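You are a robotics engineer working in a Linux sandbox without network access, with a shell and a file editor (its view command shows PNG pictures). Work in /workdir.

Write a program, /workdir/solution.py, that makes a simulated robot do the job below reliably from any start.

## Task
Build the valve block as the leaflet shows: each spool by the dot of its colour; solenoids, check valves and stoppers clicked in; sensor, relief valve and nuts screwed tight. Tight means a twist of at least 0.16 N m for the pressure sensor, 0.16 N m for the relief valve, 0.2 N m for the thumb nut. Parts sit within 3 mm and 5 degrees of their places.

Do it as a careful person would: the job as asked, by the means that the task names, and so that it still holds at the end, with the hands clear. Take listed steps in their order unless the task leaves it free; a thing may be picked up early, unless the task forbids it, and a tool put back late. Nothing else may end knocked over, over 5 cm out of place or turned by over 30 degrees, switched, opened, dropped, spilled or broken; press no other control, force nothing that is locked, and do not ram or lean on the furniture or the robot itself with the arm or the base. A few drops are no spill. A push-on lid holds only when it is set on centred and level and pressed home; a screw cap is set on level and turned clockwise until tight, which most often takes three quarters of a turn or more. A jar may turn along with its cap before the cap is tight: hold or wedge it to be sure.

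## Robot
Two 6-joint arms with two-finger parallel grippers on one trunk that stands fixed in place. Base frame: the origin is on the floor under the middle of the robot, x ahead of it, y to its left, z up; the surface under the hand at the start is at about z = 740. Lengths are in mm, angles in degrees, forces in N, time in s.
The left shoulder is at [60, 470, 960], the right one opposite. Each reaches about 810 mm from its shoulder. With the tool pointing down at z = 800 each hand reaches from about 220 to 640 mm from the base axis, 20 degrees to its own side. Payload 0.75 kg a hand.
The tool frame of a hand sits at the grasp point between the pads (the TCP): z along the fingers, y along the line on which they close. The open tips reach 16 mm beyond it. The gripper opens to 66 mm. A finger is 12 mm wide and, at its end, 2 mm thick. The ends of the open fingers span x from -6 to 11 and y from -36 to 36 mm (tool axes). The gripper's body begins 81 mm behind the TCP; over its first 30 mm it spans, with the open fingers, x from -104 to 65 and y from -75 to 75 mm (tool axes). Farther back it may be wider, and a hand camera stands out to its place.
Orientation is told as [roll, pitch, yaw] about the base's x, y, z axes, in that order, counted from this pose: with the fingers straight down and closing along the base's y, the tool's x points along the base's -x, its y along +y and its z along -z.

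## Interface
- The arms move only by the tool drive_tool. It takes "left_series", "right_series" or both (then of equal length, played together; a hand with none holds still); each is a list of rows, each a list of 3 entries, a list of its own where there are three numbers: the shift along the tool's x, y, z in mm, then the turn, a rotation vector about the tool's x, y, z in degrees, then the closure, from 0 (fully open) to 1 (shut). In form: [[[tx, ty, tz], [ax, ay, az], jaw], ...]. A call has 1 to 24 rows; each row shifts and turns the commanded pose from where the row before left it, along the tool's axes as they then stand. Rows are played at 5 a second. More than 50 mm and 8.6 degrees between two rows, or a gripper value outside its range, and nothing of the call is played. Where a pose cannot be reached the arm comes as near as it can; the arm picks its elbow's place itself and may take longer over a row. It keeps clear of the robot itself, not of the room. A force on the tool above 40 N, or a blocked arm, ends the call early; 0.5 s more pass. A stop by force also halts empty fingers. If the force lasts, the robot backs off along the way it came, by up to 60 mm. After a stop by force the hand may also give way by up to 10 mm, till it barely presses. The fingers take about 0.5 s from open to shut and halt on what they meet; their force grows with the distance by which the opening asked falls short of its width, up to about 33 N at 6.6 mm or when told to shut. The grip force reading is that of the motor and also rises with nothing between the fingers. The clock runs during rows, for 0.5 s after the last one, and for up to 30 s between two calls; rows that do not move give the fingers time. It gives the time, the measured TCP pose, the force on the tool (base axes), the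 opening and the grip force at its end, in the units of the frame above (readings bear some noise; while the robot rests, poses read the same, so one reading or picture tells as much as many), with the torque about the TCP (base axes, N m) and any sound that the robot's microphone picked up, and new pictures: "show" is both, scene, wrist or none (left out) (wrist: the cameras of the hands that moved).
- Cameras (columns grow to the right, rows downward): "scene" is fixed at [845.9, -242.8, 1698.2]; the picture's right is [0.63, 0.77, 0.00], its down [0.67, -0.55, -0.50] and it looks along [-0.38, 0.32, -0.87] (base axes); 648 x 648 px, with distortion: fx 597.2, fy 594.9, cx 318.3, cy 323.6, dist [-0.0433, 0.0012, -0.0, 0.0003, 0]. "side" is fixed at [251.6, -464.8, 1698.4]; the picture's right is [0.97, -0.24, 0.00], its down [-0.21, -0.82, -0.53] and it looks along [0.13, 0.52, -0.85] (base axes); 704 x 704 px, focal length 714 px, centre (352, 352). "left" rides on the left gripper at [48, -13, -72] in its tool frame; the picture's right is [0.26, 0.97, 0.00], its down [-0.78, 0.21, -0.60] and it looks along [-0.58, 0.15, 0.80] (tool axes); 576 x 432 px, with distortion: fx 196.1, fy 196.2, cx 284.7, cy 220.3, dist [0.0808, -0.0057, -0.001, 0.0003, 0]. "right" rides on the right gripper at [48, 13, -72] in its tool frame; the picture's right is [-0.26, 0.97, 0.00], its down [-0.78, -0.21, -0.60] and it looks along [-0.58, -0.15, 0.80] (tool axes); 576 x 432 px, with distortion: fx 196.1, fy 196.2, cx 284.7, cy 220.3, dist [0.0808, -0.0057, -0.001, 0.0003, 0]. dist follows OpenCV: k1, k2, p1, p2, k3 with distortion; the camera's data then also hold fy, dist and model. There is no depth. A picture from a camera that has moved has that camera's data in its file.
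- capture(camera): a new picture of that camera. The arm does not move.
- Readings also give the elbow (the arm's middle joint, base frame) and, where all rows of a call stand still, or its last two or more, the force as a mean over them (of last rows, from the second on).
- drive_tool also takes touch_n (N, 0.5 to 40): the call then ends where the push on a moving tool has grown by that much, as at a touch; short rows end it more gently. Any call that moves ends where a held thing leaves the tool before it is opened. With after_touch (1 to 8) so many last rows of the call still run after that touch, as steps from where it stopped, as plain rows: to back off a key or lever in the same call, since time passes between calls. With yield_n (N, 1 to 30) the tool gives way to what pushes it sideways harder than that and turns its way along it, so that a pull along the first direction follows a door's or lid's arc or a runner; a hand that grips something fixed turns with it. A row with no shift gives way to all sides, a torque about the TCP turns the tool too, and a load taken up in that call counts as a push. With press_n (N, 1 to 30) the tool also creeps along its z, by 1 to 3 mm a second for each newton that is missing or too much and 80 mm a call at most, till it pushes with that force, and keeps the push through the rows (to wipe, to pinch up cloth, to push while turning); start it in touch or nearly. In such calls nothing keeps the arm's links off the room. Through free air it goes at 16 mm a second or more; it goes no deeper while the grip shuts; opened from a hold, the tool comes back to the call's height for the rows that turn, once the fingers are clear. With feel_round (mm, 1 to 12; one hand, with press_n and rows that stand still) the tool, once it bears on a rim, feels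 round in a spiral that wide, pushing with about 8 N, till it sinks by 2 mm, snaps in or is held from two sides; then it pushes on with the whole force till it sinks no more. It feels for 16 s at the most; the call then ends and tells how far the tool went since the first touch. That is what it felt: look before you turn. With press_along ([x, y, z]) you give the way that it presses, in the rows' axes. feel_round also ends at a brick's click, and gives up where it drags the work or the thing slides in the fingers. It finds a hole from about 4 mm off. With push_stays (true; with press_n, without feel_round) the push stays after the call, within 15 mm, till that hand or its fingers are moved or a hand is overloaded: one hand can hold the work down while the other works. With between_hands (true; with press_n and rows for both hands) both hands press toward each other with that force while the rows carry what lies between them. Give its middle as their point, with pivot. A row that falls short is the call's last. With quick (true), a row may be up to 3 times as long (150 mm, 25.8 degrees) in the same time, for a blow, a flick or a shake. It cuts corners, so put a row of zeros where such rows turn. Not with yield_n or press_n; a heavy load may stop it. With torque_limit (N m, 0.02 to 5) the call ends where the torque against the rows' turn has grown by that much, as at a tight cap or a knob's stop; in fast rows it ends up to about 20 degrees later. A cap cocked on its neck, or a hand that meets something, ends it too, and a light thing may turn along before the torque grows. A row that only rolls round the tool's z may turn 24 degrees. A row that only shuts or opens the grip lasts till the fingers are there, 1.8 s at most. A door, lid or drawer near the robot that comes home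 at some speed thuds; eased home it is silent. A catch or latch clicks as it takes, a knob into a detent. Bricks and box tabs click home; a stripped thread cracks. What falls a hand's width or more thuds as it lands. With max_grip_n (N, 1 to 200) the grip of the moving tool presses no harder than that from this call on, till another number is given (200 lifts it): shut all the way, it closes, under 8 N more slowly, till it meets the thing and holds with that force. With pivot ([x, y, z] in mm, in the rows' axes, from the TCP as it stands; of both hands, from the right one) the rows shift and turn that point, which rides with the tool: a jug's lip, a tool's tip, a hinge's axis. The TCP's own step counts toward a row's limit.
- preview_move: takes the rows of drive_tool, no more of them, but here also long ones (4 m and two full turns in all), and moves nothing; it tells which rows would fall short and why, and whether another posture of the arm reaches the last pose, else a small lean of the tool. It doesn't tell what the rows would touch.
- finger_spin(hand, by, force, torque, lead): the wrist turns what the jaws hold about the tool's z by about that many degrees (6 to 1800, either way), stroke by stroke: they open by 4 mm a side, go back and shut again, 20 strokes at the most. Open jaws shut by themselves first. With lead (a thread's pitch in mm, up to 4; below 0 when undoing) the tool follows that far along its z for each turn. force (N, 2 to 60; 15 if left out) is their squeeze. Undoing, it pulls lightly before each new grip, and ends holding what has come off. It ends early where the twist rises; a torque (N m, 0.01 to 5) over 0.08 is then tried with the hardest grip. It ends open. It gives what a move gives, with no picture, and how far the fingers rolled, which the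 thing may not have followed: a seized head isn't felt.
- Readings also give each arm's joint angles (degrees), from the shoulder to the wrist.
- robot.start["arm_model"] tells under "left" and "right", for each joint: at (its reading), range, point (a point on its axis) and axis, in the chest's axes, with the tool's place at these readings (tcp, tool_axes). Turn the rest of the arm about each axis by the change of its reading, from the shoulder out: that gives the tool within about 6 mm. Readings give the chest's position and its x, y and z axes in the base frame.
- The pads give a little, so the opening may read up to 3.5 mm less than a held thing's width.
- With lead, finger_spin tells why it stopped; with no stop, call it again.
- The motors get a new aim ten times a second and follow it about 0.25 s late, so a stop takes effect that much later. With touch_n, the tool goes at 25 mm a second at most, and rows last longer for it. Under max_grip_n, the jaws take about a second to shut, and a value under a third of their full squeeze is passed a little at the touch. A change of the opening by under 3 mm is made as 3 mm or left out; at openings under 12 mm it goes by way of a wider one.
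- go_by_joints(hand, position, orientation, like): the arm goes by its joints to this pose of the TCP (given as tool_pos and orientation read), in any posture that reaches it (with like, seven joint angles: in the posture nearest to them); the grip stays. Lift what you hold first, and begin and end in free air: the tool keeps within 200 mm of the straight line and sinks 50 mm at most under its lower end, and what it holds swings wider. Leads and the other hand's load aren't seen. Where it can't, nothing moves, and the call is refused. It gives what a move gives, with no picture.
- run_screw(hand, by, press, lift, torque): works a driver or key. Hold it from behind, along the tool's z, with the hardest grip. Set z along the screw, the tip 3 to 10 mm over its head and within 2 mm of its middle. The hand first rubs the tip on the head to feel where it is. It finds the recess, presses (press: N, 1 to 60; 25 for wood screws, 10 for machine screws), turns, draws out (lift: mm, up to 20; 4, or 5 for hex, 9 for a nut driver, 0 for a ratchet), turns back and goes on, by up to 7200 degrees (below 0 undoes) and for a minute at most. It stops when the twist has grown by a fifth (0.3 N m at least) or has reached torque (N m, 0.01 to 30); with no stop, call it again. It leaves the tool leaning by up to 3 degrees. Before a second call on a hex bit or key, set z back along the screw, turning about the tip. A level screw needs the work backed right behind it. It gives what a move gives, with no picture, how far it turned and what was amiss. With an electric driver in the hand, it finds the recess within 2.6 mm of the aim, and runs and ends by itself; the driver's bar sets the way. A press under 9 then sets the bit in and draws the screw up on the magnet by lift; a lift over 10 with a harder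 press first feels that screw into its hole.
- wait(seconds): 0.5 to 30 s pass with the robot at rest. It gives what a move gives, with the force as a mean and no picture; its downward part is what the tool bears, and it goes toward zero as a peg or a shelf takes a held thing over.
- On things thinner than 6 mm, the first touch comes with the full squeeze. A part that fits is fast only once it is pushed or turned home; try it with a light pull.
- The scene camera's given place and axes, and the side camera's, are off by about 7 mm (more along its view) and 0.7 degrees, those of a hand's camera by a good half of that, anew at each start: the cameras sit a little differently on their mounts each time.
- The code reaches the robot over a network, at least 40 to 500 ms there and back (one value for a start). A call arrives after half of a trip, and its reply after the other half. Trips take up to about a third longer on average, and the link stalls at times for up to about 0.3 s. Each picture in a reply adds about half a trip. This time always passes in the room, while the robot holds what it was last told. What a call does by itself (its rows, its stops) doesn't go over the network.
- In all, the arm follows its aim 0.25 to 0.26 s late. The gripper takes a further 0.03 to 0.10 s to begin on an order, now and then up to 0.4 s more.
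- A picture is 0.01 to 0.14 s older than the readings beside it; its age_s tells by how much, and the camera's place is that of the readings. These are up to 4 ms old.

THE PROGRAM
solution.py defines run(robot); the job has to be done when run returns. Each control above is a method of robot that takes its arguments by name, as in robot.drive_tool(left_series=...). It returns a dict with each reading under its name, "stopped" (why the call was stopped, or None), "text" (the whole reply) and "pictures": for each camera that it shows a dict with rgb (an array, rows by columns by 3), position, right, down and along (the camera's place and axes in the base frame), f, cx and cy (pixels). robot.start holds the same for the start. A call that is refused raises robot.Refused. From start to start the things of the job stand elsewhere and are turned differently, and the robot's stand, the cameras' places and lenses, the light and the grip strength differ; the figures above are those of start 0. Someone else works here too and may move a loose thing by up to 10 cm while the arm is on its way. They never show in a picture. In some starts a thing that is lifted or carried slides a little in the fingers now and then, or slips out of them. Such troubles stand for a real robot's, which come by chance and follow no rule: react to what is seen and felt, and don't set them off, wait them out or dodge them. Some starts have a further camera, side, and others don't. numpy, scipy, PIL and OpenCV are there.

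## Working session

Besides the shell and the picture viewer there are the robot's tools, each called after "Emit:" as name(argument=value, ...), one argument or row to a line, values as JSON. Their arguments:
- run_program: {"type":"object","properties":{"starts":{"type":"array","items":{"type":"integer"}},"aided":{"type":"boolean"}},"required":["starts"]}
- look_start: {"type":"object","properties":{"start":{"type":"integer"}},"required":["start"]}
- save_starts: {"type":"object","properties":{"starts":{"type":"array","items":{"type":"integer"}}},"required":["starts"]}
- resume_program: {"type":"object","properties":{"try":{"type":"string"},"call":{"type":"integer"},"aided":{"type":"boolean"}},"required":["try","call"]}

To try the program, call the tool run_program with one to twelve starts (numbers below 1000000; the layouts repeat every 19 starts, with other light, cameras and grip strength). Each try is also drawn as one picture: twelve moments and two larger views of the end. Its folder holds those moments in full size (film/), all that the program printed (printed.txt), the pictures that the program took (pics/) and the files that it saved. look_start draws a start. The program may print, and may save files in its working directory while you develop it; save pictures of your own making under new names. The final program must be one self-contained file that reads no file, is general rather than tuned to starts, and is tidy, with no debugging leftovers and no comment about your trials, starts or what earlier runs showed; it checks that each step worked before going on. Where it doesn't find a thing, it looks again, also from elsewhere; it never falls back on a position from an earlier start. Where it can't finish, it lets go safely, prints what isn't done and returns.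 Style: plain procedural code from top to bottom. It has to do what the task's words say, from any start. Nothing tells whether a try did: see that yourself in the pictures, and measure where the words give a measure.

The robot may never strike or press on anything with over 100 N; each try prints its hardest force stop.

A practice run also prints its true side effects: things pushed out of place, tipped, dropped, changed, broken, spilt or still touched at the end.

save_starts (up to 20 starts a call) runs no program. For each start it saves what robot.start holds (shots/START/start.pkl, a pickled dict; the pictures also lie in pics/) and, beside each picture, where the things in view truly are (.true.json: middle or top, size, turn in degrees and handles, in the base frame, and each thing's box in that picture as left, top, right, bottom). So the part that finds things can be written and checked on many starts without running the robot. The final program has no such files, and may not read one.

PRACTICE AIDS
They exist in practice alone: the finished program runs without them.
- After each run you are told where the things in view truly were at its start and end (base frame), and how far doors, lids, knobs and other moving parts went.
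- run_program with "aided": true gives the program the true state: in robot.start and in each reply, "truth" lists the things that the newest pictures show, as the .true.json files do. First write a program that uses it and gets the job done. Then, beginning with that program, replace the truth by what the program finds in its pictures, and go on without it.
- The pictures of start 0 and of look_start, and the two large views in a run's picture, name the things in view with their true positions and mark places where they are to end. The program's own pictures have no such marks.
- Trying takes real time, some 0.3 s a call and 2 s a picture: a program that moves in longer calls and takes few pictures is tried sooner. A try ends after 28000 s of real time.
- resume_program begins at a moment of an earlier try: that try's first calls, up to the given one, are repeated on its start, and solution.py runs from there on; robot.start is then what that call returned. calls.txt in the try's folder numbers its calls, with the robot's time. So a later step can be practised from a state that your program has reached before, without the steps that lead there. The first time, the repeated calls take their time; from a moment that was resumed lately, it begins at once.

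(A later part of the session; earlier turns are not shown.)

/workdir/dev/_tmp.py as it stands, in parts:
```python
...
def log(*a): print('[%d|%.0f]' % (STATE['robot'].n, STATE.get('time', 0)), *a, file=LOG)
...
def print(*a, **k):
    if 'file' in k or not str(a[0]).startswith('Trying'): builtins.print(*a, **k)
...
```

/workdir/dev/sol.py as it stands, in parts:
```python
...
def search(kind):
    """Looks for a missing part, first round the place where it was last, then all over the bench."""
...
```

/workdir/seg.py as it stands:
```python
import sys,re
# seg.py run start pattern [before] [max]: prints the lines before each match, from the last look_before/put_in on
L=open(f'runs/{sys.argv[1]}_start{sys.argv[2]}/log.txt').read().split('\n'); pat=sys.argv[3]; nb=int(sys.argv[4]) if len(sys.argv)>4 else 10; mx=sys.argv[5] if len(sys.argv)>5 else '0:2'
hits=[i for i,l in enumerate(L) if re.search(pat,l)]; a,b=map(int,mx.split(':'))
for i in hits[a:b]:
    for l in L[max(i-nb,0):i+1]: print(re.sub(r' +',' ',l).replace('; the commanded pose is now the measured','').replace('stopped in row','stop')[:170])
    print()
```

```bash
cd /workdir && cat > li.py <<'E'
import sys,re,glob,collections
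# insertion statistics: per lead_in the first catch, feel and result
for d in sorted(sum([glob.glob(f'runs/{r}_start*') for r in sys.argv[1:]],[])):
    L=open(d+'/log.txt').read().split('\n')
    for i,l in enumerate(L):
        m=re.search(r'\] +lead_in (\w+) ([a-z ]+) \d',l)
        if not m: continue
        j=next(k for k in range(i+1,len(L)) if '= lead_in' in L[k] or 'TROUBLE' in L[k])
        seg=L[i-1:j]; feel=[k for k,x in enumerate(seg) if re.search(r'\] +(feel_for|peck)',x)]
        def st(x):
            a=re.search(r' m (\S+) F',x); e=re.search(r' e (\S+) (t\d+)',x); return 'm %s e %s'%(a.group(1) if a else '', ' '.join(e.groups()) if e else '?')
        if feel or 'True' not in L[j]:
            k=feel[0] if feel else len(seg); last=[x for x in seg if ' . ' in x][-1]
            print(d[5:].replace('_start','/'),m.group(2),'|',st(seg[0]),'|',st(seg[k-1]),'| feels',len(feel),st(last),L[j].split()[-1])
E
python3 li.py 022 021 | sort -k2,3
```

```text
021/2 blue spool | m -0.2,0.6,-0.5 e 0.2,1.4,2.5 t1 | m 4.8,6.1,13.6 e -2.7,-1.7,4.4 t9 | feels 0 m 4.8,6.1,13.6 e -2.7,-1.7,4.4 t9 False
022/1 blue spool | m 0.1,-0.3,0.5 e 0.9,-0.8,-0.5 t0 | m 2.0,-1.3,5.6 e 0.7,-1.4,-0.6 t1 | feels 1 m -0.3,1.0,-2.6 e -0.0,-0.9,0.1 t2 True
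022/11 blue spool | m 0.5,-0.8,-0.1 e -0.5,-0.1,1.1 t1 | m 0.4,-1.8,3.5 e 0.3,-0.0,1.5 t1 | feels 1 m 0.2,-0.1,8.7 e -3.7,2.7,2.8 t14 False
022/14 blue spool | m 0.3,-0.2,-1.1 e 0.7,-0.9,1.0 t0 | m 0.7,-0.4,3.7 e 1.1,-0.5,1.3 t1 | feels 1 m -2.3,0.9,-28.4 e 0.5,0.2,2.9 t0 True
022/7 blue spool | m -0.4,-0.3,1.4 e 1.3,-1.7,-0.4 t1 | m 0.9,-1.4,4.9 e 1.1,-1.5,0.1 t0 | feels 1 m 2.0,-2.7,11.0 e -3.0,3.0,1.5 t21 False
022/9 blue spool | m 0.5,0.3,-0.8 e 0.5,-1.3,1.8 t1 | m 0.7,-1.4,3.2 e 1.3,-0.4,1.8 t1 | feels 1 m 2.0,-1.3,7.6 e -3.1,1.6,2.9 t13 False
022/9 blue spool | m 1.3,0.5,-0.5 e -0.3,0.4,0.5 t1 | m 2.0,-0.4,3.6 e -0.0,0.6,1.3 t2 | feels 1 m -1.4,0.1,-25.8 e -1.4,0.7,3.0 t1 True
021/0 check valve | m -0.1,0.2,-1.0 e 0.1,-0.2,-1.0 t5 | m 0.5,2.0,6.1 e 0.3,-0.0,-1.2 t4 | feels 1 m 2.5,-0.0,3.2 e -3.1,0.8,10.6 t25 False
021/0 check valve | m -0.2,0.3,-0.5 e -0.8,0.7,-2.5 t7 | m -0.8,0.6,3.2 e -1.3,0.4,-3.2 t7 | feels 1 m 1.8,-0.3,-0.3 e -3.2,0.8,-1.5 t1 True
021/0 check valve | m -1.1,-1.3,-3.0 e 0.2,0.4,-2.0 t11 | m -1.1,0.6,5.9 e 0.9,0.4,-2.0 t12 | feels 1 m -0.1,1.3,3.8 e 1.0,0.5,9.7 t12 False
021/0 check valve | m 0.1,-0.1,0.4 e -0.1,0.2,-0.4 t4 | m -0.1,-0.6,2.3 e -0.2,0.7,0.5 t1 | feels 0 m -0.1,-0.6,2.3 e -0.2,0.7,0.5 t1 False
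021/0 check valve | m 0.2,-0.3,0.4 e -0.3,-0.7,-0.5 t10 | m -0.5,-0.9,0.4 e -0.8,-1.3,13.4 t11 | feels 0 m -0.5,-0.9,0.4 e -0.8,-1.3,13.4 t11 False
021/0 check valve | m 0.4,-0.4,0.1 e 0.6,1.4,-1.1 t8 | m 0.6,-1.2,5.0 e 0.2,2.2,-1.1 t7 | feels 1 m 1.2,-0.5,2.8 e 1.1,0.8,10.0 t7 False
021/12 check valve | m -0.2,-0.1,0.7 e 0.1,0.2,-0.7 t10 | m -0.4,-0.3,4.0 e 0.1,0.2,-0.1 t11 | feels 1 m 2.1,0.7,0.8 e -0.6,-1.3,10.2 t5 False
021/12 check valve | m -0.3,-0.3,-0.3 e 0.2,0.2,-0.7 t5 | m -0.4,0.4,2.4 e 0.2,-0.3,1.4 t0 | feels 0 m -0.4,0.4,2.4 e 0.2,-0.3,1.4 t0 False
021/12 check valve | m 0.1,-0.4,0.4 e -0.1,-0.6,-0.4 t1 | m -0.2,-0.4,4.1 e -0.0,-0.0,-0.3 t1 | feels 0 m -0.2,-0.4,4.1 e -0.0,-0.0,-0.3 t1 False
021/12 check valve | m 0.2,-0.6,0.8 e 0.8,0.6,-0.8 t2 | m 0.4,-1.1,8.3 e -0.4,1.3,0.7 t3 | feels 0 m 0.4,-1.1,8.3 e -0.4,1.3,0.7 t3 False
021/12 check valve | m 0.6,-0.0,0.9 e -1.7,-2.0,-3.0 t1 | m 1.5,1.0,4.1 e -1.6,-1.2,0.6 t2 | feels 0 m 1.5,1.0,4.1 e -1.6,-1.2,0.6 t2 False
021/12 check valve | m 0.7,0.3,-0.8 e 1.3,1.7,-1.2 t9 | m 1.7,-0.1,3.0 e 0.3,0.8,11.0 t10 | feels 0 m 1.7,-0.1,3.0 e 0.3,0.8,11.0 t10 False
021/13 check valve | m -0.2,-0.3,0.1 e 0.1,-0.8,-0.1 t2 | m 0.2,1.5,4.0 e -0.2,-1.7,-0.0 t1 | feels 0 m 0.2,1.5,4.0 e -0.2,-1.7,-0.0 t1 False
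021/13 check valve | m -0.2,0.8,-1.1 e 5.3,5.2,10.1 t94 | m -2.5,-1.4,2.6 e 5.4,5.3,10.1 t94 | feels 0 m -2.5,-1.4,2.6 e 5.4,5.3,10.1 t94 False
021/13 check valve | m -0.6,-0.0,-0.4 e -6.4,-6.8,7.4 t68 | m -0.2,1.0,3.0 e -6.9,-7.1,9.0 t78 | feels 0 m -0.2,1.0,3.0 e -6.9,-7.1,9.0 t78 False
021/13 check valve | m -0.6,-0.2,-0.7 e -0.4,-1.8,0.6 t1 | m 0.2,1.8,4.2 e -0.3,-2.0,0.6 t1 | feels 0 m 0.2,1.8,4.2 e -0.3,-2.0,0.6 t1 False
021/13 check valve | m -0.7,0.5,-1.0 e -0.3,-1.5,-1.0 t2 | m -0.0,1.0,4.3 e -0.0,-1.2,-0.3 t0 | feels 0 m -0.0,1.0,4.3 e -0.0,-1.2,-0.3 t0 False
021/13 check valve | m -1.1,0.2,-0.6 e -1.9,-0.1,0.5 t1 | m 1.6,0.4,2.1 e -1.6,-0.2,1.0 t1 | feels 0 m 1.6,0.4,2.1 e -1.6,-0.2,1.0 t1 False
021/13 check valve | m 0.7,-0.4,-0.5 e -1.7,0.4,-0.5 t2 | m 1.0,0.3,2.1 e -1.2,-0.1,0.8 t1 | feels 0 m 1.0,0.3,2.1 e -1.2,-0.1,0.8 t1 False
021/13 check valve | m 0.9,-0.4,-0.6 e 0.1,-1.6,-1.4 t1 | m 0.1,1.4,4.2 e -0.3,-1.7,-1.2 t1 | feels 0 m 0.1,1.4,4.2 e -0.3,-1.7,-1.2 t1 False
021/16 check valve | m -0.1,-0.7,0.2 e 0.0,-0.3,-1.2 t0 | m -0.1,0.2,2.9 e 0.1,-0.4,-1.1 t0 | feels 0 m -0.1,0.2,2.9 e 0.1,-0.4,-1.1 t0 False
021/16 check valve | m -0.3,0.2,0.6 e -1.7,-0.2,-1.6 t1 | m 1.1,-2.2,6.9 e -2.4,-0.6,-2.0 t2 | feels 1 m 1.0,-2.1,-1.0 e -2.8,-1.1,-1.1 t3 False
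021/16 check valve | m -0.4,-0.8,-0.5 e 0.4,0.8,-0.5 t8 | m 0.0,-1.3,2.5 e 0.8,0.8,9.4 t5 | feels 0 m 0.0,-1.3,2.5 e 0.8,0.8,9.4 t5 False
021/16 check valve | m 0.5,-0.2,0.2 e -0.5,1.1,-0.1 t1 | m -0.5,-0.7,3.7 e 0.1,1.0,1.0 t1 | feels 0 m -0.5,-0.7,3.7 e 0.1,1.0,1.0 t1 False
021/2 check valve | m 0.2,-0.5,-1.7 e 0.8,-0.3,-0.3 t10 | m 0.1,0.4,4.5 e 0.7,-0.3,0.4 t11 | feels 1 m 1.6,0.4,0.5 e 1.3,-1.5,12.9 t13 False
021/6 check valve | m 0.3,0.2,0.8 e -1.3,0.8,-0.8 t0 | m 1.2,-0.8,4.0 e -1.3,1.0,-1.5 t1 | feels 0 m 1.2,-0.8,4.0 e -1.3,1.0,-1.5 t1 False
022/10 check valve | m -0.3,0.1,-0.4 e -1.7,-2.0,-1.6 t1 | m 1.8,2.3,5.6 e -2.0,-3.6,-0.7 t6 | feels 1 m 0.3,0.6,2.8 e -2.0,-3.5,2.1 t0 True
021/0 nut | m 0.1,-0.2,0.3 e -1.1,-0.8,-4.3 t1 | m 0.7,0.8,3.6 e -0.7,-0.7,-4.6 t0 | feels 1 m -0.7,0.5,-1.5 e -0.5,-0.8,-3.2 t0 True
021/6 nut | m -3.5,1.2,-3.0 e -0.3,1.0,-1.0 t1 | m -2.6,3.8,6.3 e -0.3,0.1,-1.4 t1 | feels 1 m 2.4,3.9,3.7 e -0.0,0.4,-1.4 t1 False
021/12 red spool | m 0.7,-0.7,1.3 e 0.3,-0.3,0.7 t1 | m 2.8,-2.8,12.4 e -1.3,0.2,2.8 t3 | feels 0 m 2.8,-2.8,12.4 e -1.3,0.2,2.8 t3 False
021/2 relief valve | m -0.5,0.5,0.5 e ? | m 0.5,1.8,4.3 e ? | feels 1 m 0.3,-2.2,-17.5 e ? True
021/6 relief valve | m -0.0,0.4,1.1 e ? | m -0.3,0.1,3.8 e ? | feels 1 m 1.6,0.1,0.1 e ? False
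021/2 solenoid | m 0.5,0.6,-0.8 e -1.4,3.4,-0.1 t2 | m 0.8,0.6,5.8 e -2.1,3.5,0.2 t2 | feels 1 m 1.7,0.9,1.2 e -2.1,3.2,0.8 t0 True
021/6 solenoid | m -0.3,-0.9,-0.6 e 1.4,2.9,-0.4 t4 | m 0.6,-2.4,6.1 e 1.5,2.6,-0.2 t3 | feels 1 m 0.7,1.9,1.4 e 1.2,2.8,0.5 t0 True
022/1 solenoid | m -0.2,-0.5,-0.3 e 1.2,-0.5,-1.7 t1 | m -0.0,-0.5,5.1 e 0.9,-0.4,-1.3 t2 | feels 1 m 1.7,-0.4,3.0 e 0.2,-0.7,-1.0 t0 True
022/10 solenoid | m 0.6,0.3,-1.0 e -0.5,-1.3,-0.9 t1 | m 0.4,-0.6,3.6 e -0.4,-0.4,0.3 t1 | feels 1 m -0.5,1.8,-0.2 e -0.3,0.7,2.2 t0 True
022/3 solenoid | m -0.2,0.4,-1.4 e -0.7,-1.4,-0.6 t1 | m 1.8,0.5,7.5 e -1.0,-0.5,-0.6 t1 | feels 1 m 0.2,2.2,-0.8 e -1.4,-1.7,-1.8 t2 False
022/3 solenoid | m -0.5,0.0,-0.5 e -0.5,-0.1,-1.5 t2 | m 3.3,-1.7,8.5 e -0.6,-0.1,-1.5 t1 | feels 1 m 3.3,-0.8,-0.4 e -1.2,-0.3,-1.2 t5 False
022/3 solenoid | m -13.3,-22.4,5.6 e -2.2,-3.7,6.3 t75 | m -15.6,-23.5,8.5 e -2.7,-4.6,7.4 t90 | feels 2 m 1.3,-2.2,-0.9 e -2.4,-4.6,6.8 t111 False
022/3 solenoid | m 0.1,1.0,0.3 e -2.0,-1.1,-1.3 t4 | m 2.0,-1.0,7.3 e -2.2,-1.1,-1.4 t3 | feels 1 m 3.8,0.7,-0.5 e -5.6,-2.9,5.4 t14 True
022/3 solenoid | m 5.5,-3.6,32.2 e 0.1,-1.0,5.0 t12 | m 2.9,-2.2,44.9 e 1.7,-0.5,5.2 t11 | feels 1 m 4.1,-3.2,-2.8 e 4.1,-2.7,4.2 t23 False
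022/3 solenoid | m 6.3,-6.3,31.0 e 1.3,-2.2,5.0 t18 | m 5.0,-4.7,9.0 e -5.3,4.9,-23.0 t0 | feels 1 m 0.1,-1.9,-0.9 e -13.6,13.1,2.9 t0 True
022/8 solenoid | m 0.3,0.6,-1.0 e -0.4,-0.6,-2.0 t0 | m 0.1,0.3,4.3 e -0.2,-0.3,-2.3 t0 | feels 1 m 2.1,-0.5,2.9 e -0.3,-0.6,-1.1 t0 True
021/0 stopper | m -0.4,-0.3,-0.7 e -4.5,-6.7,-4.1 t18 | m 1.3,2.7,8.2 e -4.5,-7.0,-3.3 t22 | feels 1 m 4.0,6.6,-4.8 e -4.7,-8.0,-3.6 t22 False
021/0 stopper | m 0.5,-0.2,0.4 e 0.4,2.3,-0.1 t5 | m 0.4,-0.3,5.1 e 0.6,2.4,-0.8 t5 | feels 1 m 0.6,0.4,2.3 e 0.9,2.1,-0.1 t4 True
021/0 stopper | m 0.7,-0.0,-0.7 e -2.6,-1.9,-3.0 t4 | m 3.8,3.8,5.2 e -3.9,-3.8,-2.1 t14 | feels 1 m 0.1,-0.5,1.7 e -3.5,-3.4,0.8 t16 False
021/0 stopper | m 0.7,-0.1,0.8 e -0.7,1.1,-0.6 t0 | m 0.7,-0.4,3.3 e -0.8,0.4,-0.0 t0 | feels 1 m 0.1,-0.1,2.2 e -0.6,0.3,0.0 t0 True
021/13 stopper | m 0.3,0.3,-1.1 e 4.7,-3.3,-1.6 t9 | m 0.7,0.7,6.3 e 4.1,-3.8,-1.0 t10 | feels 1 m 1.5,-0.8,3.9 e 3.8,-4.2,-1.6 t7 False
021/6 stopper | m -0.2,-1.2,-1.0 e 0.2,2.3,-0.7 t2 | m 0.0,-0.4,5.1 e 0.9,1.5,-0.8 t3 | feels 1 m 2.4,9.7,3.0 e 0.3,2.1,-0.1 t5 False
021/6 stopper | m -0.6,-0.7,1.4 e 1.5,-0.3,-1.1 t1 | m -1.2,0.1,3.7 e 1.3,-1.1,-0.4 t1 | feels 1 m 0.3,-0.0,3.1 e 1.4,-0.6,-0.8 t1 True
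022/3 stopper | m -0.8,0.3,1.3 e -0.2,0.6,0.7 t0 | m -0.9,1.2,3.5 e -1.1,0.6,1.5 t1 | feels 1 m 3.1,3.4,0.0 e -1.0,0.3,1.1 t1 False
022/4 stopper | m -0.1,0.5,0.0 e 0.1,-0.5,-1.0 t0 | m 0.8,0.6,4.0 e -0.9,0.4,-1.0 t0 | feels 1 m 0.5,-0.4,2.5 e -0.8,0.3,-0.4 t1 True
022/4 stopper | m -0.5,0.4,-0.1 e 0.5,-0.3,-0.9 t0 | m 0.0,0.3,3.6 e -0.1,0.7,-0.6 t0 | feels 1 m 0.2,-0.0,1.9 e -0.4,0.2,0.1 t1 True
022/9 stopper | m 0.1,1.5,-0.4 e 2.9,2.5,0.4 t4 | m 0.3,1.5,4.7 e 2.5,2.3,0.2 t5 | feels 1 m 4.6,-0.8,-0.3 e 2.6,2.6,1.4 t10 False
022/9 strainer | m 1.7,0.9,4.1 e -0.8,-0.1,0.3 t1 | m 0.9,3.3,5.9 e -1.1,-2.6,0.4 t4 | feels 1 m -1.0,-1.6,-20.1 e -0.6,-1.8,0.5 t1 True
022/1 strap | m 0.0,0.3,-0.5 e 1.0,-0.4,-1.5 t0 | m -0.4,0.1,9.9 e 0.4,0.0,-1.4 t6 | feels 0 m -0.4,0.1,9.9 e 0.4,0.0,-1.4 t6 False
```

```bash
cd /workdir && python3 seg.py 022 3 'solenoid did not go in' 19 0:1 | cut -c1-130; python3 seg.py 022 3 'stopper did not go in' 14 0:1| cut -c1-130; python3 seg.py 022 1 'strap did not go in' 11 0:1| cut -c1-130
```

```text
[205|662] . l 1 -39.9,317.7,-37.2 m 0.2,0.9,5.2 F -6,2,9 T0.06 w35.0 
[206|663] . l 1 -39.7,317.8,-37.3 m 0.5,0.9,7.7 F -7,3,13 T0.02 w34.8 
[207|664] . l 3 -39.3,317.6,-38.5 m 0.8,0.8,6.5 F -6,1,11 T-0.05 w26.7 
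[208|666] . l 6 -52.1,327.9,0.8 m -0.6,0.5,-2.9 F 2,0,-3 T0.03 w26.7 e -0.8,0.5,0.5 t90 y140
[208|666] put_in left <solenoid 523,179,820 t0 y0> -0.8,0.6,0.0
[209|672] . l 21 15.9,14.9,83.7 m -2.3,-2.9,-0.5 F -2,2,-1 T0.01 w26.7 PIC e -0.7,-1.2,-1.5 t1 y-145
[210|674] . l 6 18.0,18.1,61.8 m -0.2,0.4,-1.4 F 0,0,-1 T0.03 w26.7 e -0.7,-1.4,-0.6 t1 y-145
[210|674] lead_in left solenoid 519.2,174.7,844.2
[211|676] . l 4 18.7,18.2,51.8 m 0.4,0.4,-0.4 F 1,-0,0 T0.03 w26.7 e -0.4,-1.4,-0.6 t1 y-145
[212|677] . l 4 20.1,18.2,50.0 m 1.8,0.5,8.8 F -3,2,8 T0.03 w26.7 e -1.0,-1.5,-0.9 t1 y-145
[213|679] . l 3 20.0,18.2,48.8 m 1.8,0.5,7.5 F -5,3,14 T-0.08 w26.7 e -1.0,-0.5,-0.6 t1 y-145
[213|679] feel_for_hole left 519.2,174.7,844.2 10
[214|680] . l 1 19.9,18.5,48.6 m -0.2,0.2,-0.1 F 0,-0,2 T0.00 w26.7 e -0.9,-0.8,-0.5 t1 y-145
[215|698] . l 3 20.7,19.9,47.1 m 0.6,1.7,-1.7 F -11,2,10 T-0.01 w26.7 e -1.9,-1.1,-0.9 t2 y-143
[216|699] . l 0 20.3,20.5,48.0 m 0.2,2.2,-0.8 F -3,2,-1 T0.00 w26.7 e -1.4,-1.7,-1.8 t2 y-143
[216|699] = feel_for_hole 521.2,177.5,844.2 
[216|699] = lead_in False 
[217|700] . l 1 20.5,20.2,48.4 m 0.2,-0.3,0.4 F -0,-1,0 T0.02 w26.7 e -1.6,-1.4,-1.2 t2 y-143
[218|702] . l 6 18.8,21.4,80.0 m -0.8,0.2,-4.2 F 0,0,-3 T-0.01 w26.7 e -0.9,-0.7,-0.9 t2 y-143
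[218|702] TROUBLE the solenoid did not go in

[879|2406] . r 6 -29.5,-20.8,37.2 m 1.1,0.4,2.2 F 0,1,1 T0.02 w19.2 e -0.2,0.5,0.8 t0 y-86
[880|2409] . r 7 -31.7,-22.0,30.5 m -1.0,-0.8,-4.5 F -2,-4,1 T0.03 w19.2 e -0.9,0.9,1.5 t1 y-86
[881|2411] . r 7 -31.5,-20.9,36.3 m -0.8,0.3,1.3 F 1,-2,1 T0.01 w19.2 e -0.2,0.6,0.7 t0 y-86
[881|2411] lead_in right stopper 470.3,135.8,826.9
[882|2413] . r 5 -31.7,-19.5,27.5 m -1.0,1.6,3.5 F -0,-0,2 T0.04 w19.2 e -1.0,0.2,1.5 t0 y-85
[883|2414] . r 3 -31.5,-19.9,27.5 m -0.9,1.2,3.5 F -2,-2,9 T0.05 w19.2 e -1.1,0.6,1.5 t1 y-85
[883|2414] feel_for_hole right 470.3,135.8,826.9 10
[884|2416] . r 1 -31.7,-19.5,27.2 m -0.1,0.4,-0.3 F 1,2,2 T-0.04 w19.2 e 0.1,0.2,1.8 t1 y-85
[885|2434] . r 3 -28.0,-17.1,27.7 m 3.5,2.9,0.2 F -1,-1,8 T0.01 w18.9 e -1.4,0.8,1.0 t1 y-85
[886|2436] . r 0 -28.4,-16.5,27.5 m 3.1,3.4,0.0 F 2,3,-1 T0.01 w18.9 e -1.0,0.3,1.1 t1 y-85
[886|2436] = feel_for_hole 472.6,140.5,826.9 
[886|2436] = lead_in False 
[887|2437] . r 1 -28.4,-16.4,27.3 m 0.0,0.1,-0.2 F -1,-2,-1 T0.03 w18.9 e -1.0,0.1,1.4 t1 y-85
[888|2439] . r 6 -28.9,-16.2,54.9 m -0.4,0.2,-1.1 F -0,0,-2 T0.01 w18.9 e -0.4,0.0,0.8 t1 y-85
[888|2439] TROUBLE the stopper did not go in

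[238|692] . l 8 27.7,4.7,105.2 m 5.7,4.8,3.5 F 0,1,-1 T-0.11 w29.6 PIC e 1.3,-0.8,-1.5 t1 y-90
[239|694] . l 6 22.0,0.3,80.2 m 0.0,0.3,-0.5 F 1,-1,-1 T0.01 w29.6 e 1.0,-0.4,-1.5 t0 y-90
[239|694] lead_in left strap 524.3,44.3,811.0
[240|695] . l 4 21.6,-0.1,70.6 m -0.4,-0.1,0.9 F -2,0,2 T0.15 w29.6 e 0.5,0.1,-1.9 t3 y-90
[241|696] . l 3 21.5,0.0,64.2 m -0.5,0.1,1.5 F -0,2,4 T0.05 w29.6 e 0.5,-0.1,-0.5 t6 y-90
[242|698] . l 3 22.1,0.2,64.5 m 0.1,0.3,10.3 F -4,5,14 T0.08 w29.6 e -0.1,-0.2,-0.8 t6 y-90
[243|699] . l 3 22.0,0.1,64.6 m -0.0,0.1,10.4 F -6,6,14 T-0.05 w29.6 e 0.0,-0.0,-0.9 t6 y-90
[244|700] . l 3 21.6,0.0,64.1 m -0.4,0.1,9.9 F -7,7,19 T0.29 w29.6 e 0.4,0.0,-1.4 t6 y-90
[244|700] = lead_in False 
[245|701] . l 1 21.5,-0.2,64.1 m -0.1,-0.2,0.0 F -0,0,2 T0.19 w29.6 e 0.5,0.3,-0.4 t6 y-90
[246|703] . l 6 20.9,0.9,97.0 m -0.7,1.1,-4.7 F 1,-1,-2 T0.00 w29.6 e 1.2,0.1,-1.3 t6 y-90
[246|703] TROUBLE the strap did not go in
```

```bash
cd /workdir && f() { awk -v a=$2 -v b=$3 'match($0,/^\[([0-9]+)/,m) && m[1]>=a && m[1]<=b' runs/$1/log.txt | sed -e 's/  */ /g' -e 's/; the commanded pose is now the measured//' -e 's/stopped in row/stop/' | cut -c1-130; }; f 022_start3 218 262 | grep -v -E 'review|= look|best_move|look_before| 0 -?[0-9]' | head -48; grep -E 'put_in' runs/022_start3/log.txt | cut -c1-70 | head -12
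```

```text
[218|702] . l 6 18.8,21.4,80.0 m -0.8,0.2,-4.2 F 0,0,-3 T-0.01 w26.7 e -0.9,-0.7,-0.9 t2 y-143
[218|702] TROUBLE the solenoid did not go in
[218|702] put_down left <solenoid 426,626,772 t0 y0> -0.4,-0.9,0.0
[219|708] . l 19 -72.6,466.6,34.1 m -3.0,-0.2,-1.1 F -1,-0,-1 T-0.03 w26.7 PIC e 1.3,-0.6,-0.9 t2 y-39
[220|709] . l 4 -69.0,466.8,-3.0 m 0.7,-0.0,-0.3 F -3,-0,-0 T-0.03 w26.7 e 1.6,0.3,-0.8 t2 y-39
[221|711] . l 4 -69.1,467.4,-8.7 m 0.6,0.5,4.0 F -4,-2,6 T-0.01 w26.7 e 1.7,-0.4,-0.1 t2 y-39
[222|712] . l 1 -69.1,467.4,-8.6 m 0.0,-0.0,0.1 F -1,-1,1 T-0.01 w26.7 e 1.6,-0.4,-0.1 t2 y-39
[223|714] . l 2 -69.0,467.4,-8.6 m 0.1,-0.0,0.1 F -1,-1,1 T0.00 w35.8 e 2.6,-1.4,-1.2 t0 y-39
[224|716] . l 6 -68.9,467.7,35.3 m 0.2,0.4,-1.1 F -0,0,-2 T0.06 w35.8 
[226|723] . l 21 -100.7,537.8,5.0 m -0.9,-0.1,-1.1 F -1,-1,-1 T0.04 w65.7 PIC 
[227|727] . l 16 -71.7,470.0,30.7 m 0.0,-0.3,-0.4 F -0,0,0 T0.00 w65.7 PIC 
[227|727] measure <solenoid 429,625,772 t0 y0 sh0.24 sn0.89> 2 e -0.1,0.0,0.0 t0 y-39
[227|727] measure <solenoid 429,625,772 t0 y0 sh0.24 sn0.89> 2 e -0.1,0.0,0.0 t0 y-39
[227|727] take_up <left solenoid 429,625,772 b0 cost 0/1 -> seat 523,135,820>
[228|730] . l 6 -68.0,469.0,2.9 m 0.3,-0.5,-0.1 F -0,-1,0 T-0.02 w46.7 
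[229|732] . l 5 -67.6,468.9,-13.5 m 0.8,-0.6,0.6 F 1,-1,1 T0.03 w46.7 
[230|734] . l 3 -67.5,469.0,-13.6 m 0.8,-0.5,0.5 F 0,-0,4 T0.00 w26.8 
[231|736] . l 6 -68.7,468.9,29.3 m -1.2,-0.2,-2.1 F 0,-0,-3 T0.01 w26.8 e -0.2,0.8,0.2 t1 y-39
[231|736] put_in left <solenoid 523,135,820 t0 y0> 0.6,0.8,0.0
[232|740] . l 17 26.4,-31.2,100.7 m 0.9,-7.0,20.1 F -2,1,12 T0.03 w26.8 PIC e -0.3,0.3,1.0 t4 y-98
[233|743] . l 6 34.6,-31.4,91.8 m 9.2,-7.2,32.2 F 6,-3,22 T-0.02 w26.8 snap e 0.1,-0.2,4.1 t21 y-97
[234|745] . l 7 31.1,-28.3,91.9 m 5.6,-4.1,32.3 F 3,-1,29 T-0.09 w26.8 e -0.1,-0.5,4.9 t12 y-96
[235|747] . l 7 30.9,-27.7,91.7 m 5.5,-3.6,32.2 F 2,1,33 T-0.02 w26.9 e 0.1,-1.0,5.0 t12 y-96
[235|747] lead_in left solenoid 526.4,132.9,840.5
[236|751] . l 16 28.7,-26.3,93.3 m 3.3,-2.1,44.8 F -2,2,-2 T0.00 w27.0 stop 14 (left hand): the force on the tool passed its limit
[238|755] . l 15 28.6,-26.5,92.7 m 3.2,-2.4,44.1 F -3,1,-1 T-0.05 w27.0 stop 13 (left hand): the force on the tool passed its limi
[239|756] feel_for_hole left 526.4,132.9,840.5 10
[240|758] . l 1 28.8,-26.6,93.2 m 0.4,-0.3,-0.3 F 2,-1,-1 T0.04 w26.9 e 2.3,-1.2,5.5 t11 y-95
[241|775] . l 3 32.3,-29.4,90.7 m 4.0,-3.0,-2.8 F 10,-9,7 T0.03 w26.9 e 4.3,-3.0,4.2 t23 y-98
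[242|776] = feel_for_hole 533.4,127.5,840.5 
[242|776] = lead_in False 
[243|777] . l 1 32.2,-29.4,90.7 m -0.3,0.2,0.0 F -1,1,-2 T0.01 w26.9 snap e 4.4,-3.0,4.2 t23 y-98
[244|780] . l 6 32.4,-28.9,103.2 m 0.2,0.5,-2.5 F -0,-0,-3 T-0.06 w26.9 e 4.2,-2.5,4.7 t23 y-98
[244|780] TROUBLE the solenoid did not go in
[244|780] put_down left <solenoid 328,-4,772 t0 y0> 0.9,0.5,0.0
[245|783] . l 7 -176.0,-165.2,27.8 m -5.0,-0.8,-3.8 F 4,-4,-2 T-0.01 w26.9 PIC e 3.0,-4.5,3.7 t29 y-121
[246|784] . l 4 -174.8,-164.8,-8.4 m -3.8,-0.3,-2.0 F 1,-0,0 T0.04 w26.9 e 2.8,-4.9,3.9 t29 y-121
[247|786] . l 3 -174.9,-164.5,-16.5 m -3.9,-0.0,-0.2 F -1,1,4 T-0.01 w26.9 e 2.9,-5.2,4.1 t29 y-121
[248|787] . l 1 -174.9,-164.5,-16.8 m -4.0,0.2,1.9 F -3,6,5 T-0.02 w26.9 e 2.9,-5.2,4.3 t29 y-121
[249|788] . l 1 -174.5,-165.2,-16.5 m 0.4,-0.7,0.2 F 1,-1,2 T0.01 w26.9 e 2.5,-4.5,4.1 t29 y-121
[250|790] . l 2 -175.0,-164.2,-16.5 m -0.2,0.3,0.3 F -0,0,-1 T0.00 w35.9 e 12.3,-25.4,-15.0 t90 y-151
[251|792] . l 6 -175.0,-164.8,29.0 m -0.0,-0.7,0.5 F 1,-1,-2 T-0.02 w35.9 
[253|796] . l 10 -133.7,-163.8,45.1 m 1.2,0.2,0.3 F -2,3,-0 T0.02 w65.9 PIC 
[254|800] . l 14 -173.4,-161.3,32.0 m -1.1,0.9,0.0 F -0,0,1 T0.01 w65.9 PIC 
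[254|800] measure <solenoid 341,-17,772 t0 y0 sh-0.35 sn0.96> 2 e -5.3,-11.9,-18.6 t90 y-151
[254|800] measure <solenoid 337,-30,754 t90 y-61 sh0.51 sn1.22> 2 e -1.2,1.3,-0.2 t90 y-151
[254|800] measure <sensor 274,47,753 t90 y-88 sh0.40 sn0.66> 1 nt
[256|807] . l 15 -200.1,402.4,223.3 m 0.9,-0.6,0.2 F 3,0,2 T0.03 w65.9 
[54|278]  put_in left <red spool 523,135,784 t0 y0> 0.6,0.8,0.0
[69|312]  put_in left <red spool 522,223,784 t0 y0> 0.8,0.6,0.0
[83|349]  put_in left <red spool 522,223,784 t0 y0> 0.8,0.6,0.0
[100|389]  put_in left <blue spool 523,179,784 t0 y0> 0.5,0.9,0.0
[118|433]  put_in left <blue spool 524,91,784 t0 y0> 0.8,0.6,0.0
[135|472]  put_in left <solenoid 522,223,820 t0 y0> -0.9,0.4,0.0
[155|522]  put_in left <solenoid 523,135,820 t0 y0> -0.5,0.9,0.0
[208|666]  put_in left <solenoid 523,179,820 t0 y0> -0.8,0.6,0.0
[231|736]  put_in left <solenoid 523,135,820 t0 y0> 0.6,0.8,0.0
[263|827]  put_in right <solenoid 524,91,820 t0 y0> -1.0,0.1,0.0
[329|1004]  put_in left <solenoid 523,135,820 t0 y0> -0.9,0.4,0.0
[376|1122]  put_in left <solenoid 523,179,820 t0 y0> -0.6,0.8,0.0
```

```bash
cd /workdir && f() { awk -v a=$2 -v b=$3 'match($0,/^\[([0-9]+)/,m) && m[1]>=a && m[1]<=b' runs/$1/log.txt | sed -e 's/  */ /g' -e 's/; the commanded pose is now the measured//' -e 's/stopped in row/stop/' | cut -c1-130; }; f 022_start3 69 72 | head; f 022_start3 157 186 | grep -v -E 'review|= look|best_move|look_before|loose|measure| 0 -?[0-9]' | head -36
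```

```text
[69|312] . l 6 -136.5,159.1,37.1 m 0.6,-0.2,-0.9 F 0,1,-2 T0.04 w11.1 e -0.7,-0.0,-10.7 t0 y-63
[69|312] put_in left <red spool 522,223,784 t0 y0> 0.8,0.6,0.0
[70|313] . l 11 -133.4,157.5,46.6 m -157.1,94.6,-29.8 F 1,-1,-1 T0.00 w0.0 stop 1 (left hand): the held thing left the tool; the c
[71|314] . l 0 -133.3,157.7,46.6 m -157.1,94.7,-29.8 F 1,0,0 T-0.02 w0.0 nt
[72|316] . l 6 -133.4,157.8,76.4 m -0.2,0.1,-0.2 F 1,-0,-1 T0.00 w0.0 nt
[72|316] TROUBLE the arm was stopped on its way: stop 1 (left hand): the held thing left the tool one
[157|530] . l 6 20.4,-23.8,59.1 m 0.2,-0.9,-1.8 F -0,1,-1 T0.06 w26.4 e -2.1,-1.1,-1.2 t4 y-150
[158|533] . l 7 19.6,-21.8,60.8 m -0.7,1.1,-0.1 F -2,3,-0 T0.06 w26.4 e -2.3,-1.1,-0.9 t4 y-149
[159|535] . l 7 20.4,-21.9,61.2 m 0.1,1.0,0.3 F -2,3,-1 T0.03 w26.4 e -2.0,-1.1,-1.3 t4 y-149
[159|535] lead_in left solenoid 521.2,134.1,841.8
[160|537] . l 4 22.0,-23.7,57.8 m 1.7,-0.8,7.9 F -2,2,5 T0.02 w26.4 e -1.9,-1.2,-1.0 t4 y-149
[161|538] . l 3 22.3,-23.9,57.2 m 2.0,-1.0,7.3 F -2,1,10 T0.00 w26.4 e -2.2,-1.1,-1.4 t3 y-149
[161|538] feel_for_hole left 521.2,134.1,841.8 10
[162|539] . l 1 22.3,-23.9,57.4 m 0.0,-0.1,0.2 F -1,-0,1 T-0.02 w26.4 e -2.3,-1.1,-0.6 t3 y-149
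[163|548] . l 3 16.0,-24.0,45.1 m -6.3,-0.1,-12.1 F -1,1,1 T-0.04 w26.1 stop 3 (left hand): it sank and bears again, or is held fr
[164|549] = feel_for_hole 516.9,133.0,841.8 
[165|550] . l 3 17.9,-24.2,42.7 m 1.9,-0.1,3.8 F -4,4,4 T0.03 w26.1 e -2.7,-1.7,-0.9 t11 y-149
[166|552] . l 3 18.0,-23.8,40.9 m 2.0,0.2,2.0 F 0,1,8 T0.03 w26.1 e -2.9,-1.1,-0.0 t11 y-149
[167|553] . l 3 17.7,-24.3,40.8 m 1.7,-0.2,6.9 F -6,4,17 T-0.02 w26.1 e -2.7,-1.7,-0.9 t12 y-149
[168|555] . l 3 17.6,-24.6,39.9 m 1.7,-0.8,3.3 F -2,-1,21 T0.01 w26.1 e -3.5,-1.5,-1.0 t13 y-149
[169|556] . l 3 17.9,-24.5,38.1 m 1.9,-0.5,2.3 F -2,2,26 T0.06 w25.9 e -3.8,-1.6,0.8 t14 y-149
[170|558] . l 3 19.7,-23.2,33.4 m 3.8,0.7,-0.5 F 3,-2,27 T0.14 w25.7 e -5.6,-2.9,5.4 t14 y-149
[170|558] = lead_in True 
[171|559] . l 2 20.0,-23.2,33.6 m 0.2,-0.0,0.1 F 1,-1,2 T0.02 w25.5 e -4.9,-2.9,6.3 t13 y-150
[172|561] . l 2 20.1,-23.5,33.4 m 0.3,-0.3,-0.0 F 2,-0,-1 T0.00 w35.5 e -4.0,-1.6,6.5 t10 y-150
[173|563] . l 7 19.9,-23.4,77.4 m -0.0,0.1,-0.7 F 2,-3,-2 T-0.05 w35.5 PIC e -4.0,-2.0,4.0 t10 y-150
[173|563] press_home <solenoid 523,135,820 t0 y0>
[174|568] . l 17 26.6,-24.4,120.4 m 1.1,-0.8,4.4 F -2,1,-0 T0.07 w0.0 
[175|570] . l 6 25.7,-23.8,85.1 m 0.1,-0.2,1.1 F -0,0,1 T-0.05 w0.0 e -4.0,-2.0,4.0 t10 y-150
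[176|572] . l 4 24.2,-21.0,62.6 m -1.3,2.6,-7.4 F -2,3,4 T0.00 w0.0 e -5.0,-3.1,4.0 t12 y-150
[177|573] . l 1 24.9,-20.6,62.4 m 0.7,0.4,-0.2 F 2,-0,1 T0.02 w0.0 e -5.0,-3.1,4.0 t12 y-150
[178|575] . l 6 23.9,-19.7,101.6 m -1.0,1.0,-5.8 F -2,2,-1 T0.02 w0.0 e -4.0,-3.0,4.0 t11 y-150
[178|575] take_back <solenoid 523,135,820 t0 y0>
[178|575] search solenoid
[179|578] . l 7 4.5,29.0,106.7 m 0.4,0.2,-1.4 F 3,-2,-1 T0.02 w65.9 PIC 
[180|581] . l 11 -20.1,-78.0,109.1 m -1.6,-1.0,1.1 F -4,4,-1 T0.01 w65.9 PIC 
[181|587] . l 24 7.8,-64.6,105.4 m 0.3,-0.4,-2.6 F -3,4,-1 T0.00 w65.9 
[182|588] . l 2 9.0,-65.1,105.1 m 1.6,-0.9,-2.9 F 3,-2,0 T-0.01 w65.9 PIC 
[183|593] . l 12 -165.3,-79.3,106.9 m -0.1,-1.0,-1.2 F 2,-3,-0 T0.02 w65.9 PIC 
[184|597] . l 16 171.2,397.4,109.9 m 1.1,5.8,1.8 F -4,-1,-0 T0.05 w65.9 PIC 
[185|600] . l 9 36.2,329.8,107.9 m 0.7,-0.0,-0.2 F 4,-0,-0 T0.05 w65.9 PIC 
[186|603] . l 7 1.7,221.9,107.1 m 0.0,-2.3,-1.0 F 4,-1,-0 T0.03 w65.9 PIC 
```

```bash
cd /workdir && grep -h 'press_home <sol' runs/022_start*/log.txt | cut -c1-60; python3 seg.py 022 8 'did not get down' 8 0:2 | cut -c1-130; python3 seg.py 022 4 'missed the check' 9 0:2 | cut -c1-130; grep -h -B7 'did not get down' runs/022_start*/log.txt | grep take_up | cut -c1-110
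```

```text
[259|739]  press_home <solenoid 473,-220,819 t0 y0>
[221|660]  press_home <solenoid 467,117,819 t0 y0>
[210|579]  press_home <solenoid 467,-121,820 t0 y0>
[173|563]  press_home <solenoid 523,135,820 t0 y0>
[306|932]  press_home <solenoid 521,-26,820 t0 y0>
[144|464] measure <relief valve 325,177,754 t73 y129 sh0.27 sn0.47> 2 nt
[144|464] = look_before True 
[144|464] take_up <left solenoid 344,212,754 b-53 cost 0/9 -> seat 469,165,820>
[145|467] . l 6 -104.9,99.4,-23.5 m -0.0,-1.4,0.9 F -2,2,2 T0.01 w40.0 
[146|468] . l 5 -99.3,103.3,-33.5 m 2.6,2.2,7.6 F -4,6,16 T-0.05 w40.0 
[147|469] . l 1 -99.3,103.3,-33.5 m 2.7,2.2,10.1 F -4,5,19 T-0.08 w39.8 
[148|470] . l 1 -98.9,103.3,-34.0 m 3.2,2.3,12.2 F -7,7,23 T-0.03 w40.0 
[149|472] . l 6 -106.4,101.5,10.5 m 0.6,-1.1,0.2 F 2,-2,-1 T-0.03 w40.0 
[149|472] TROUBLE the fingers did not get down beside the solenoid

[155|488] measure <strap 303,112,746 t91 y90 sh0.51 sn0.45> 1 e 13.5,-13.9,12.1 t0 y-92
[155|488] = look_before True 
[155|488] take_up <left solenoid 345,213,755 b53 cost 0/11 -> seat 469,165,820>
[156|492] . l 6 -105.5,106.2,-18.8 m -0.7,-0.6,0.7 F -2,3,2 T0.01 w37.1 
[157|494] . l 5 -100.8,108.2,-30.2 m 1.1,0.9,6.1 F -5,4,12 T-0.10 w37.1 
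[158|494] . l 1 -100.5,108.2,-30.2 m 1.4,0.9,8.6 F -6,5,15 T-0.11 w36.9 
[159|495] . l 1 -100.4,108.2,-30.4 m 1.6,0.9,11.0 F -5,6,20 T-0.07 w36.9 
[160|497] . l 6 -108.1,106.4,13.1 m 0.2,-0.5,-0.9 F 2,-3,-1 T-0.01 w36.9 
[160|497] TROUBLE the fingers did not get down beside the solenoid

[478|1282] take_up <right check valve 380,-408,749 b180E cost 0/25 -> table 332,-621,748>
[479|1284] . r 6 -23.7,-261.6,-21.7 m 0.4,-0.2,0.6 F 1,-0,2 T0.02 w47.5 
[480|1286] . r 5 -23.6,-261.7,-35.8 m 0.1,-0.3,3.4 F -8,-0,16 T0.19 w47.0 
[481|1287] . r 1 -23.3,-261.4,-36.0 m 0.5,-0.0,5.6 F -13,-2,27 T0.35 w46.6 
[482|1288] . r 1 -22.9,-261.4,-35.9 m 1.1,0.0,8.3 F -16,-3,35 T0.43 w46.2 
[483|1289] . r 3 -23.5,-260.5,-36.1 m 0.5,0.9,8.1 F -5,-1,8 T0.16 w46.2 stop 1 (right hand): the force on the tool passed its limi
[484|1290] . r 0 -23.5,-260.5,-36.1 m 0.5,0.9,8.2 F -2,-0,5 T0.11 w46.6 
[485|1292] . r 2 -24.2,-262.9,-35.7 m -0.7,-2.4,0.4 F -3,-3,7 T0.09 w52.8 
[486|1294] . r 6 -23.7,-264.4,9.0 m 0.5,-1.5,-0.3 F -1,0,-2 T-0.03 w53.4 
[486|1294] TROUBLE the fingers missed the check valve

[525|1393] = look_before True 
[525|1393] take_up <right check valve 383,-398,748 b90*[ 0 14] cost 0/33 -> table 318,-607,748>
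[526|1396] . r 6 -18.3,-257.6,-16.3 m -0.6,-0.5,-0.3 F -2,1,2 T-0.04 w61.0 
[527|1398] . r 5 -13.1,-258.3,-30.3 m -1.2,-0.7,1.7 F -9,1,14 T0.07 w61.4 
[528|1398] . r 1 -12.8,-257.9,-30.1 m -0.8,-0.3,3.6 F -11,-0,23 T0.04 w61.4 
[529|1400] . r 1 -12.9,-258.1,-30.4 m -0.7,-0.4,5.4 F -17,-1,32 T0.15 w62.1 
[530|1406] . r 3 -12.4,-257.5,-31.4 m -0.3,0.2,4.3 F -13,-1,21 T0.13 w35.2 
[531|1407] . r 2 -7.7,-257.8,-29.7 m 4.4,-0.1,6.0 F -4,-1,19 T0.04 w60.6 
[532|1409] . r 6 -23.2,-255.3,12.3 m 0.6,1.2,0.0 F 1,0,-2 T-0.01 w61.1 
[532|1409] TROUBLE the fingers missed the check valve

[245|789]  take_up <left solenoid 629,372,754 b-45 cost 0/7 -> seat 522,-70,820>
[144|464]  take_up <left solenoid 344,212,754 b-53 cost 0/9 -> seat 469,165,820>
[155|488]  take_up <left solenoid 345,213,755 b53 cost 0/11 -> seat 469,165,820>
[166|522]  take_up <left solenoid 347,213,754 b60 cost 0/17 -> seat 469,165,820>
[212|635]  take_up <left solenoid 349,214,754 b-90 cost 0/22 -> table 334,352,754>
```

```bash
cd /workdir && for s in $(grep -l 'press_home <sol' runs/022_start*/log.txt | sed 's/.*start//; s/\/.*//'); do [ $s != 3 ] && python3 seg.py 022 $s 'press_home <sol' 11 0:1 | grep ' \. ' | head -7 | sed 's/stop.*//' | cut -c1-100 && grep -A5 'press_home <sol' runs/022_start$s/log.txt | tail -2 | tr -s ' ' | cut -c1-100; echo; done 2>/dev/null | cat -s
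```

```text
[250|726] . r 4 22.8,-28.7,43.0 m 0.5,-0.4,-0.4 F -1,1,-1 T0.00 w26.7 e -0.8,-0.7,-0.8 t0 y-102
[251|728] . r 4 22.2,-27.5,32.2 m 0.0,0.9,-0.0 F -0,2,-0 T0.03 w26.7 e -0.1,-0.9,-0.0 t0 y-102
[252|729] . r 3 22.6,-27.5,31.4 m 0.6,0.9,4.3 F -8,-2,19 T-0.47 w26.7 e -0.5,-0.9,-0.2 t1 y-102
[253|730] . r 3 22.7,-27.7,31.5 m 0.7,0.7,4.2 F -6,-3,28 T-0.29 w26.7 e -0.6,-0.7,-0.3 t1 y-102
[254|732] . r 3 22.7,-27.8,31.5 m 0.7,0.6,4.1 F -5,-3,35 T0.15 w26.7 e -0.6,-0.6,-0.3 t1 y-102
[255|733] . r 3 22.4,-27.6,31.4 m 0.4,0.8,4.0 F -2,-1,4 T-0.21 w26.7 
[256|734] . r 0 22.0,-27.3,31.4 m 0.0,1.1,4.0 F -0,-1,-1 T-0.02 w26.7 e 0.1,-1.1,-0.2 t1 y-101
[263|748] . r 3 24.0,-20.0,72.2 m -1.3,0.1,2.2 F -3,0,25 T-0.07 w0.0 snap e 0.0,0.0,0.0 t0 y-102
[264|749] . r 1 23.7,-19.5,72.0 m -0.3,0.4,-0.2 F -1,0,1 T-0.02 w0.0 e 0.0,0.0,0.0 t0 y-102

[213|648] . l 4 21.5,27.6,41.6 m -1.0,0.3,-1.3 F -1,0,0 T0.00 w27.0 e -0.2,-0.2,0.1 t1 y90
[214|650] . l 4 22.8,27.3,31.5 m 0.5,-0.0,-0.3 F -0,1,-0 T-0.01 w27.0 e -0.6,0.1,0.2 t1 y90
[215|651] . l 3 22.8,27.1,31.7 m 0.8,-0.4,5.1 F -7,6,20 T0.41 w27.0 e -0.7,0.3,0.0 t0 y90
[216|653] . l 3 23.2,27.1,31.6 m 1.1,-0.3,4.1 F -3,6,29 T-0.26 w27.0 e -1.0,0.3,0.1 t0 y90
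[217|654] . l 3 23.0,27.2,31.6 m 0.9,-0.2,4.2 F -2,2,31 T-0.05 w27.0 e -0.8,0.1,0.2 t0 y90
[218|655] . l 3 22.9,27.4,31.5 m 0.9,-0.1,4.1 F -3,4,37 T-0.38 w27.0 e -0.7,0.0,0.2 t0 y90
[219|656] . l 2 22.3,27.2,31.6 m -0.7,-0.2,0.1 F -4,1,5 T0.23 w27.0 e -0.1,0.2,0.1 t0 y90
[225|671] . l 4 24.4,19.6,72.7 m -0.5,0.4,2.7 F 0,-0,13 T0.01 w0.0 e 0.0,0.0,1.0 t1 y90
[226|672] . l 3 23.6,20.3,71.7 m -1.3,1.2,1.7 F -1,2,23 T0.01 w0.0 snap e 0.0,0.0,0.0 t0 y90

[201|568] . r 4 21.9,-27.8,41.8 m -0.4,-0.4,-1.5 F -1,-0,-1 T0.03 w26.8 e -0.8,0.3,0.3 t1 y-80
[202|569] . r 4 21.9,-27.5,31.3 m -0.3,-0.0,-0.8 F 0,-0,0 T0.03 w26.8 e 0.2,-0.0,0.8 t1 y-80
[203|570] . r 3 22.7,-27.4,30.4 m 0.7,0.1,3.4 F -6,-4,17 T-0.27 w26.8 e -0.6,0.9,-0.3 t1 y-80
[204|572] . r 3 22.9,-27.5,29.9 m 0.9,0.1,2.9 F -6,-5,26 T-0.28 w26.8 e -0.9,0.9,1.1 t1 y-80
[205|573] . r 3 22.8,-27.6,30.1 m 0.8,-0.0,3.1 F -2,-2,33 T0.13 w26.8 e -0.7,1.0,-0.1 t1 y-80
[206|574] . r 3 23.2,-27.7,30.1 m 1.2,-0.1,3.1 F -4,-4,37 T-0.29 w26.8 e -1.1,0.1,-0.1 t1 y-80
[207|574] . r 2 22.4,-27.6,30.2 m -0.7,0.0,0.1 F -1,0,4 T-0.04 w26.8 
[214|588] . r 4 24.1,-19.9,71.6 m -0.6,-0.7,1.6 F -0,-0,13 T-0.01 w0.0 e 1.0,1.0,1.0 t2 y-80
[215|590] . r 3 23.3,-20.8,70.5 m -1.5,-1.5,0.5 F -0,-1,26 T-0.02 w0.0 snap e 0.0,0.0,0.0 t0 y-80

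[298|918] . l 4 20.6,28.5,40.5 m -1.3,0.1,-1.5 F -0,0,0 T-0.03 w26.7 e 0.3,0.9,-1.5 t1 y90
[299|920] . l 4 21.4,28.0,32.2 m -0.3,-0.6,1.4 F -4,3,3 T0.07 w26.7 e 0.4,0.5,-1.2 t0 y90
[300|922] . l 3 22.0,27.6,32.4 m 0.1,-0.9,6.4 F -10,9,18 T0.67 w26.7 e -0.1,0.9,-1.5 t0 y90
[301|923] . l 3 22.1,27.8,32.4 m 0.2,-0.6,3.7 F -1,2,26 T-0.26 w26.7 e -0.3,0.7,-1.4 t0 y90
[302|925] . l 4 22.0,27.9,32.7 m 0.0,-0.5,4.1 F 6,-2,31 T-0.80 w26.7 e -0.2,0.6,-1.8 t0 y90
[303|927] . l 5 21.3,28.4,31.7 m -0.4,-0.1,3.2 F -8,5,34 T0.82 w26.7 e 0.5,1.1,-0.7 t1 y90
[304|928] . l 3 21.0,28.3,32.3 m -0.3,-0.1,0.5 F -2,-0,2 T0.20 w26.7 e 0.8,1.2,-1.3 t1 y90
[310|945] . r 4 21.5,21.2,73.3 m 1.0,0.4,2.9 F 1,0,12 T-0.01 w0.0 e 1.0,1.0,1.0 t3 y90
[311|946] . r 3 19.8,19.5,72.3 m -0.7,-1.3,2.0 F -5,-4,24 T-0.01 w0.0 snap e 0.0,0.0,0.0 t0 y90
```

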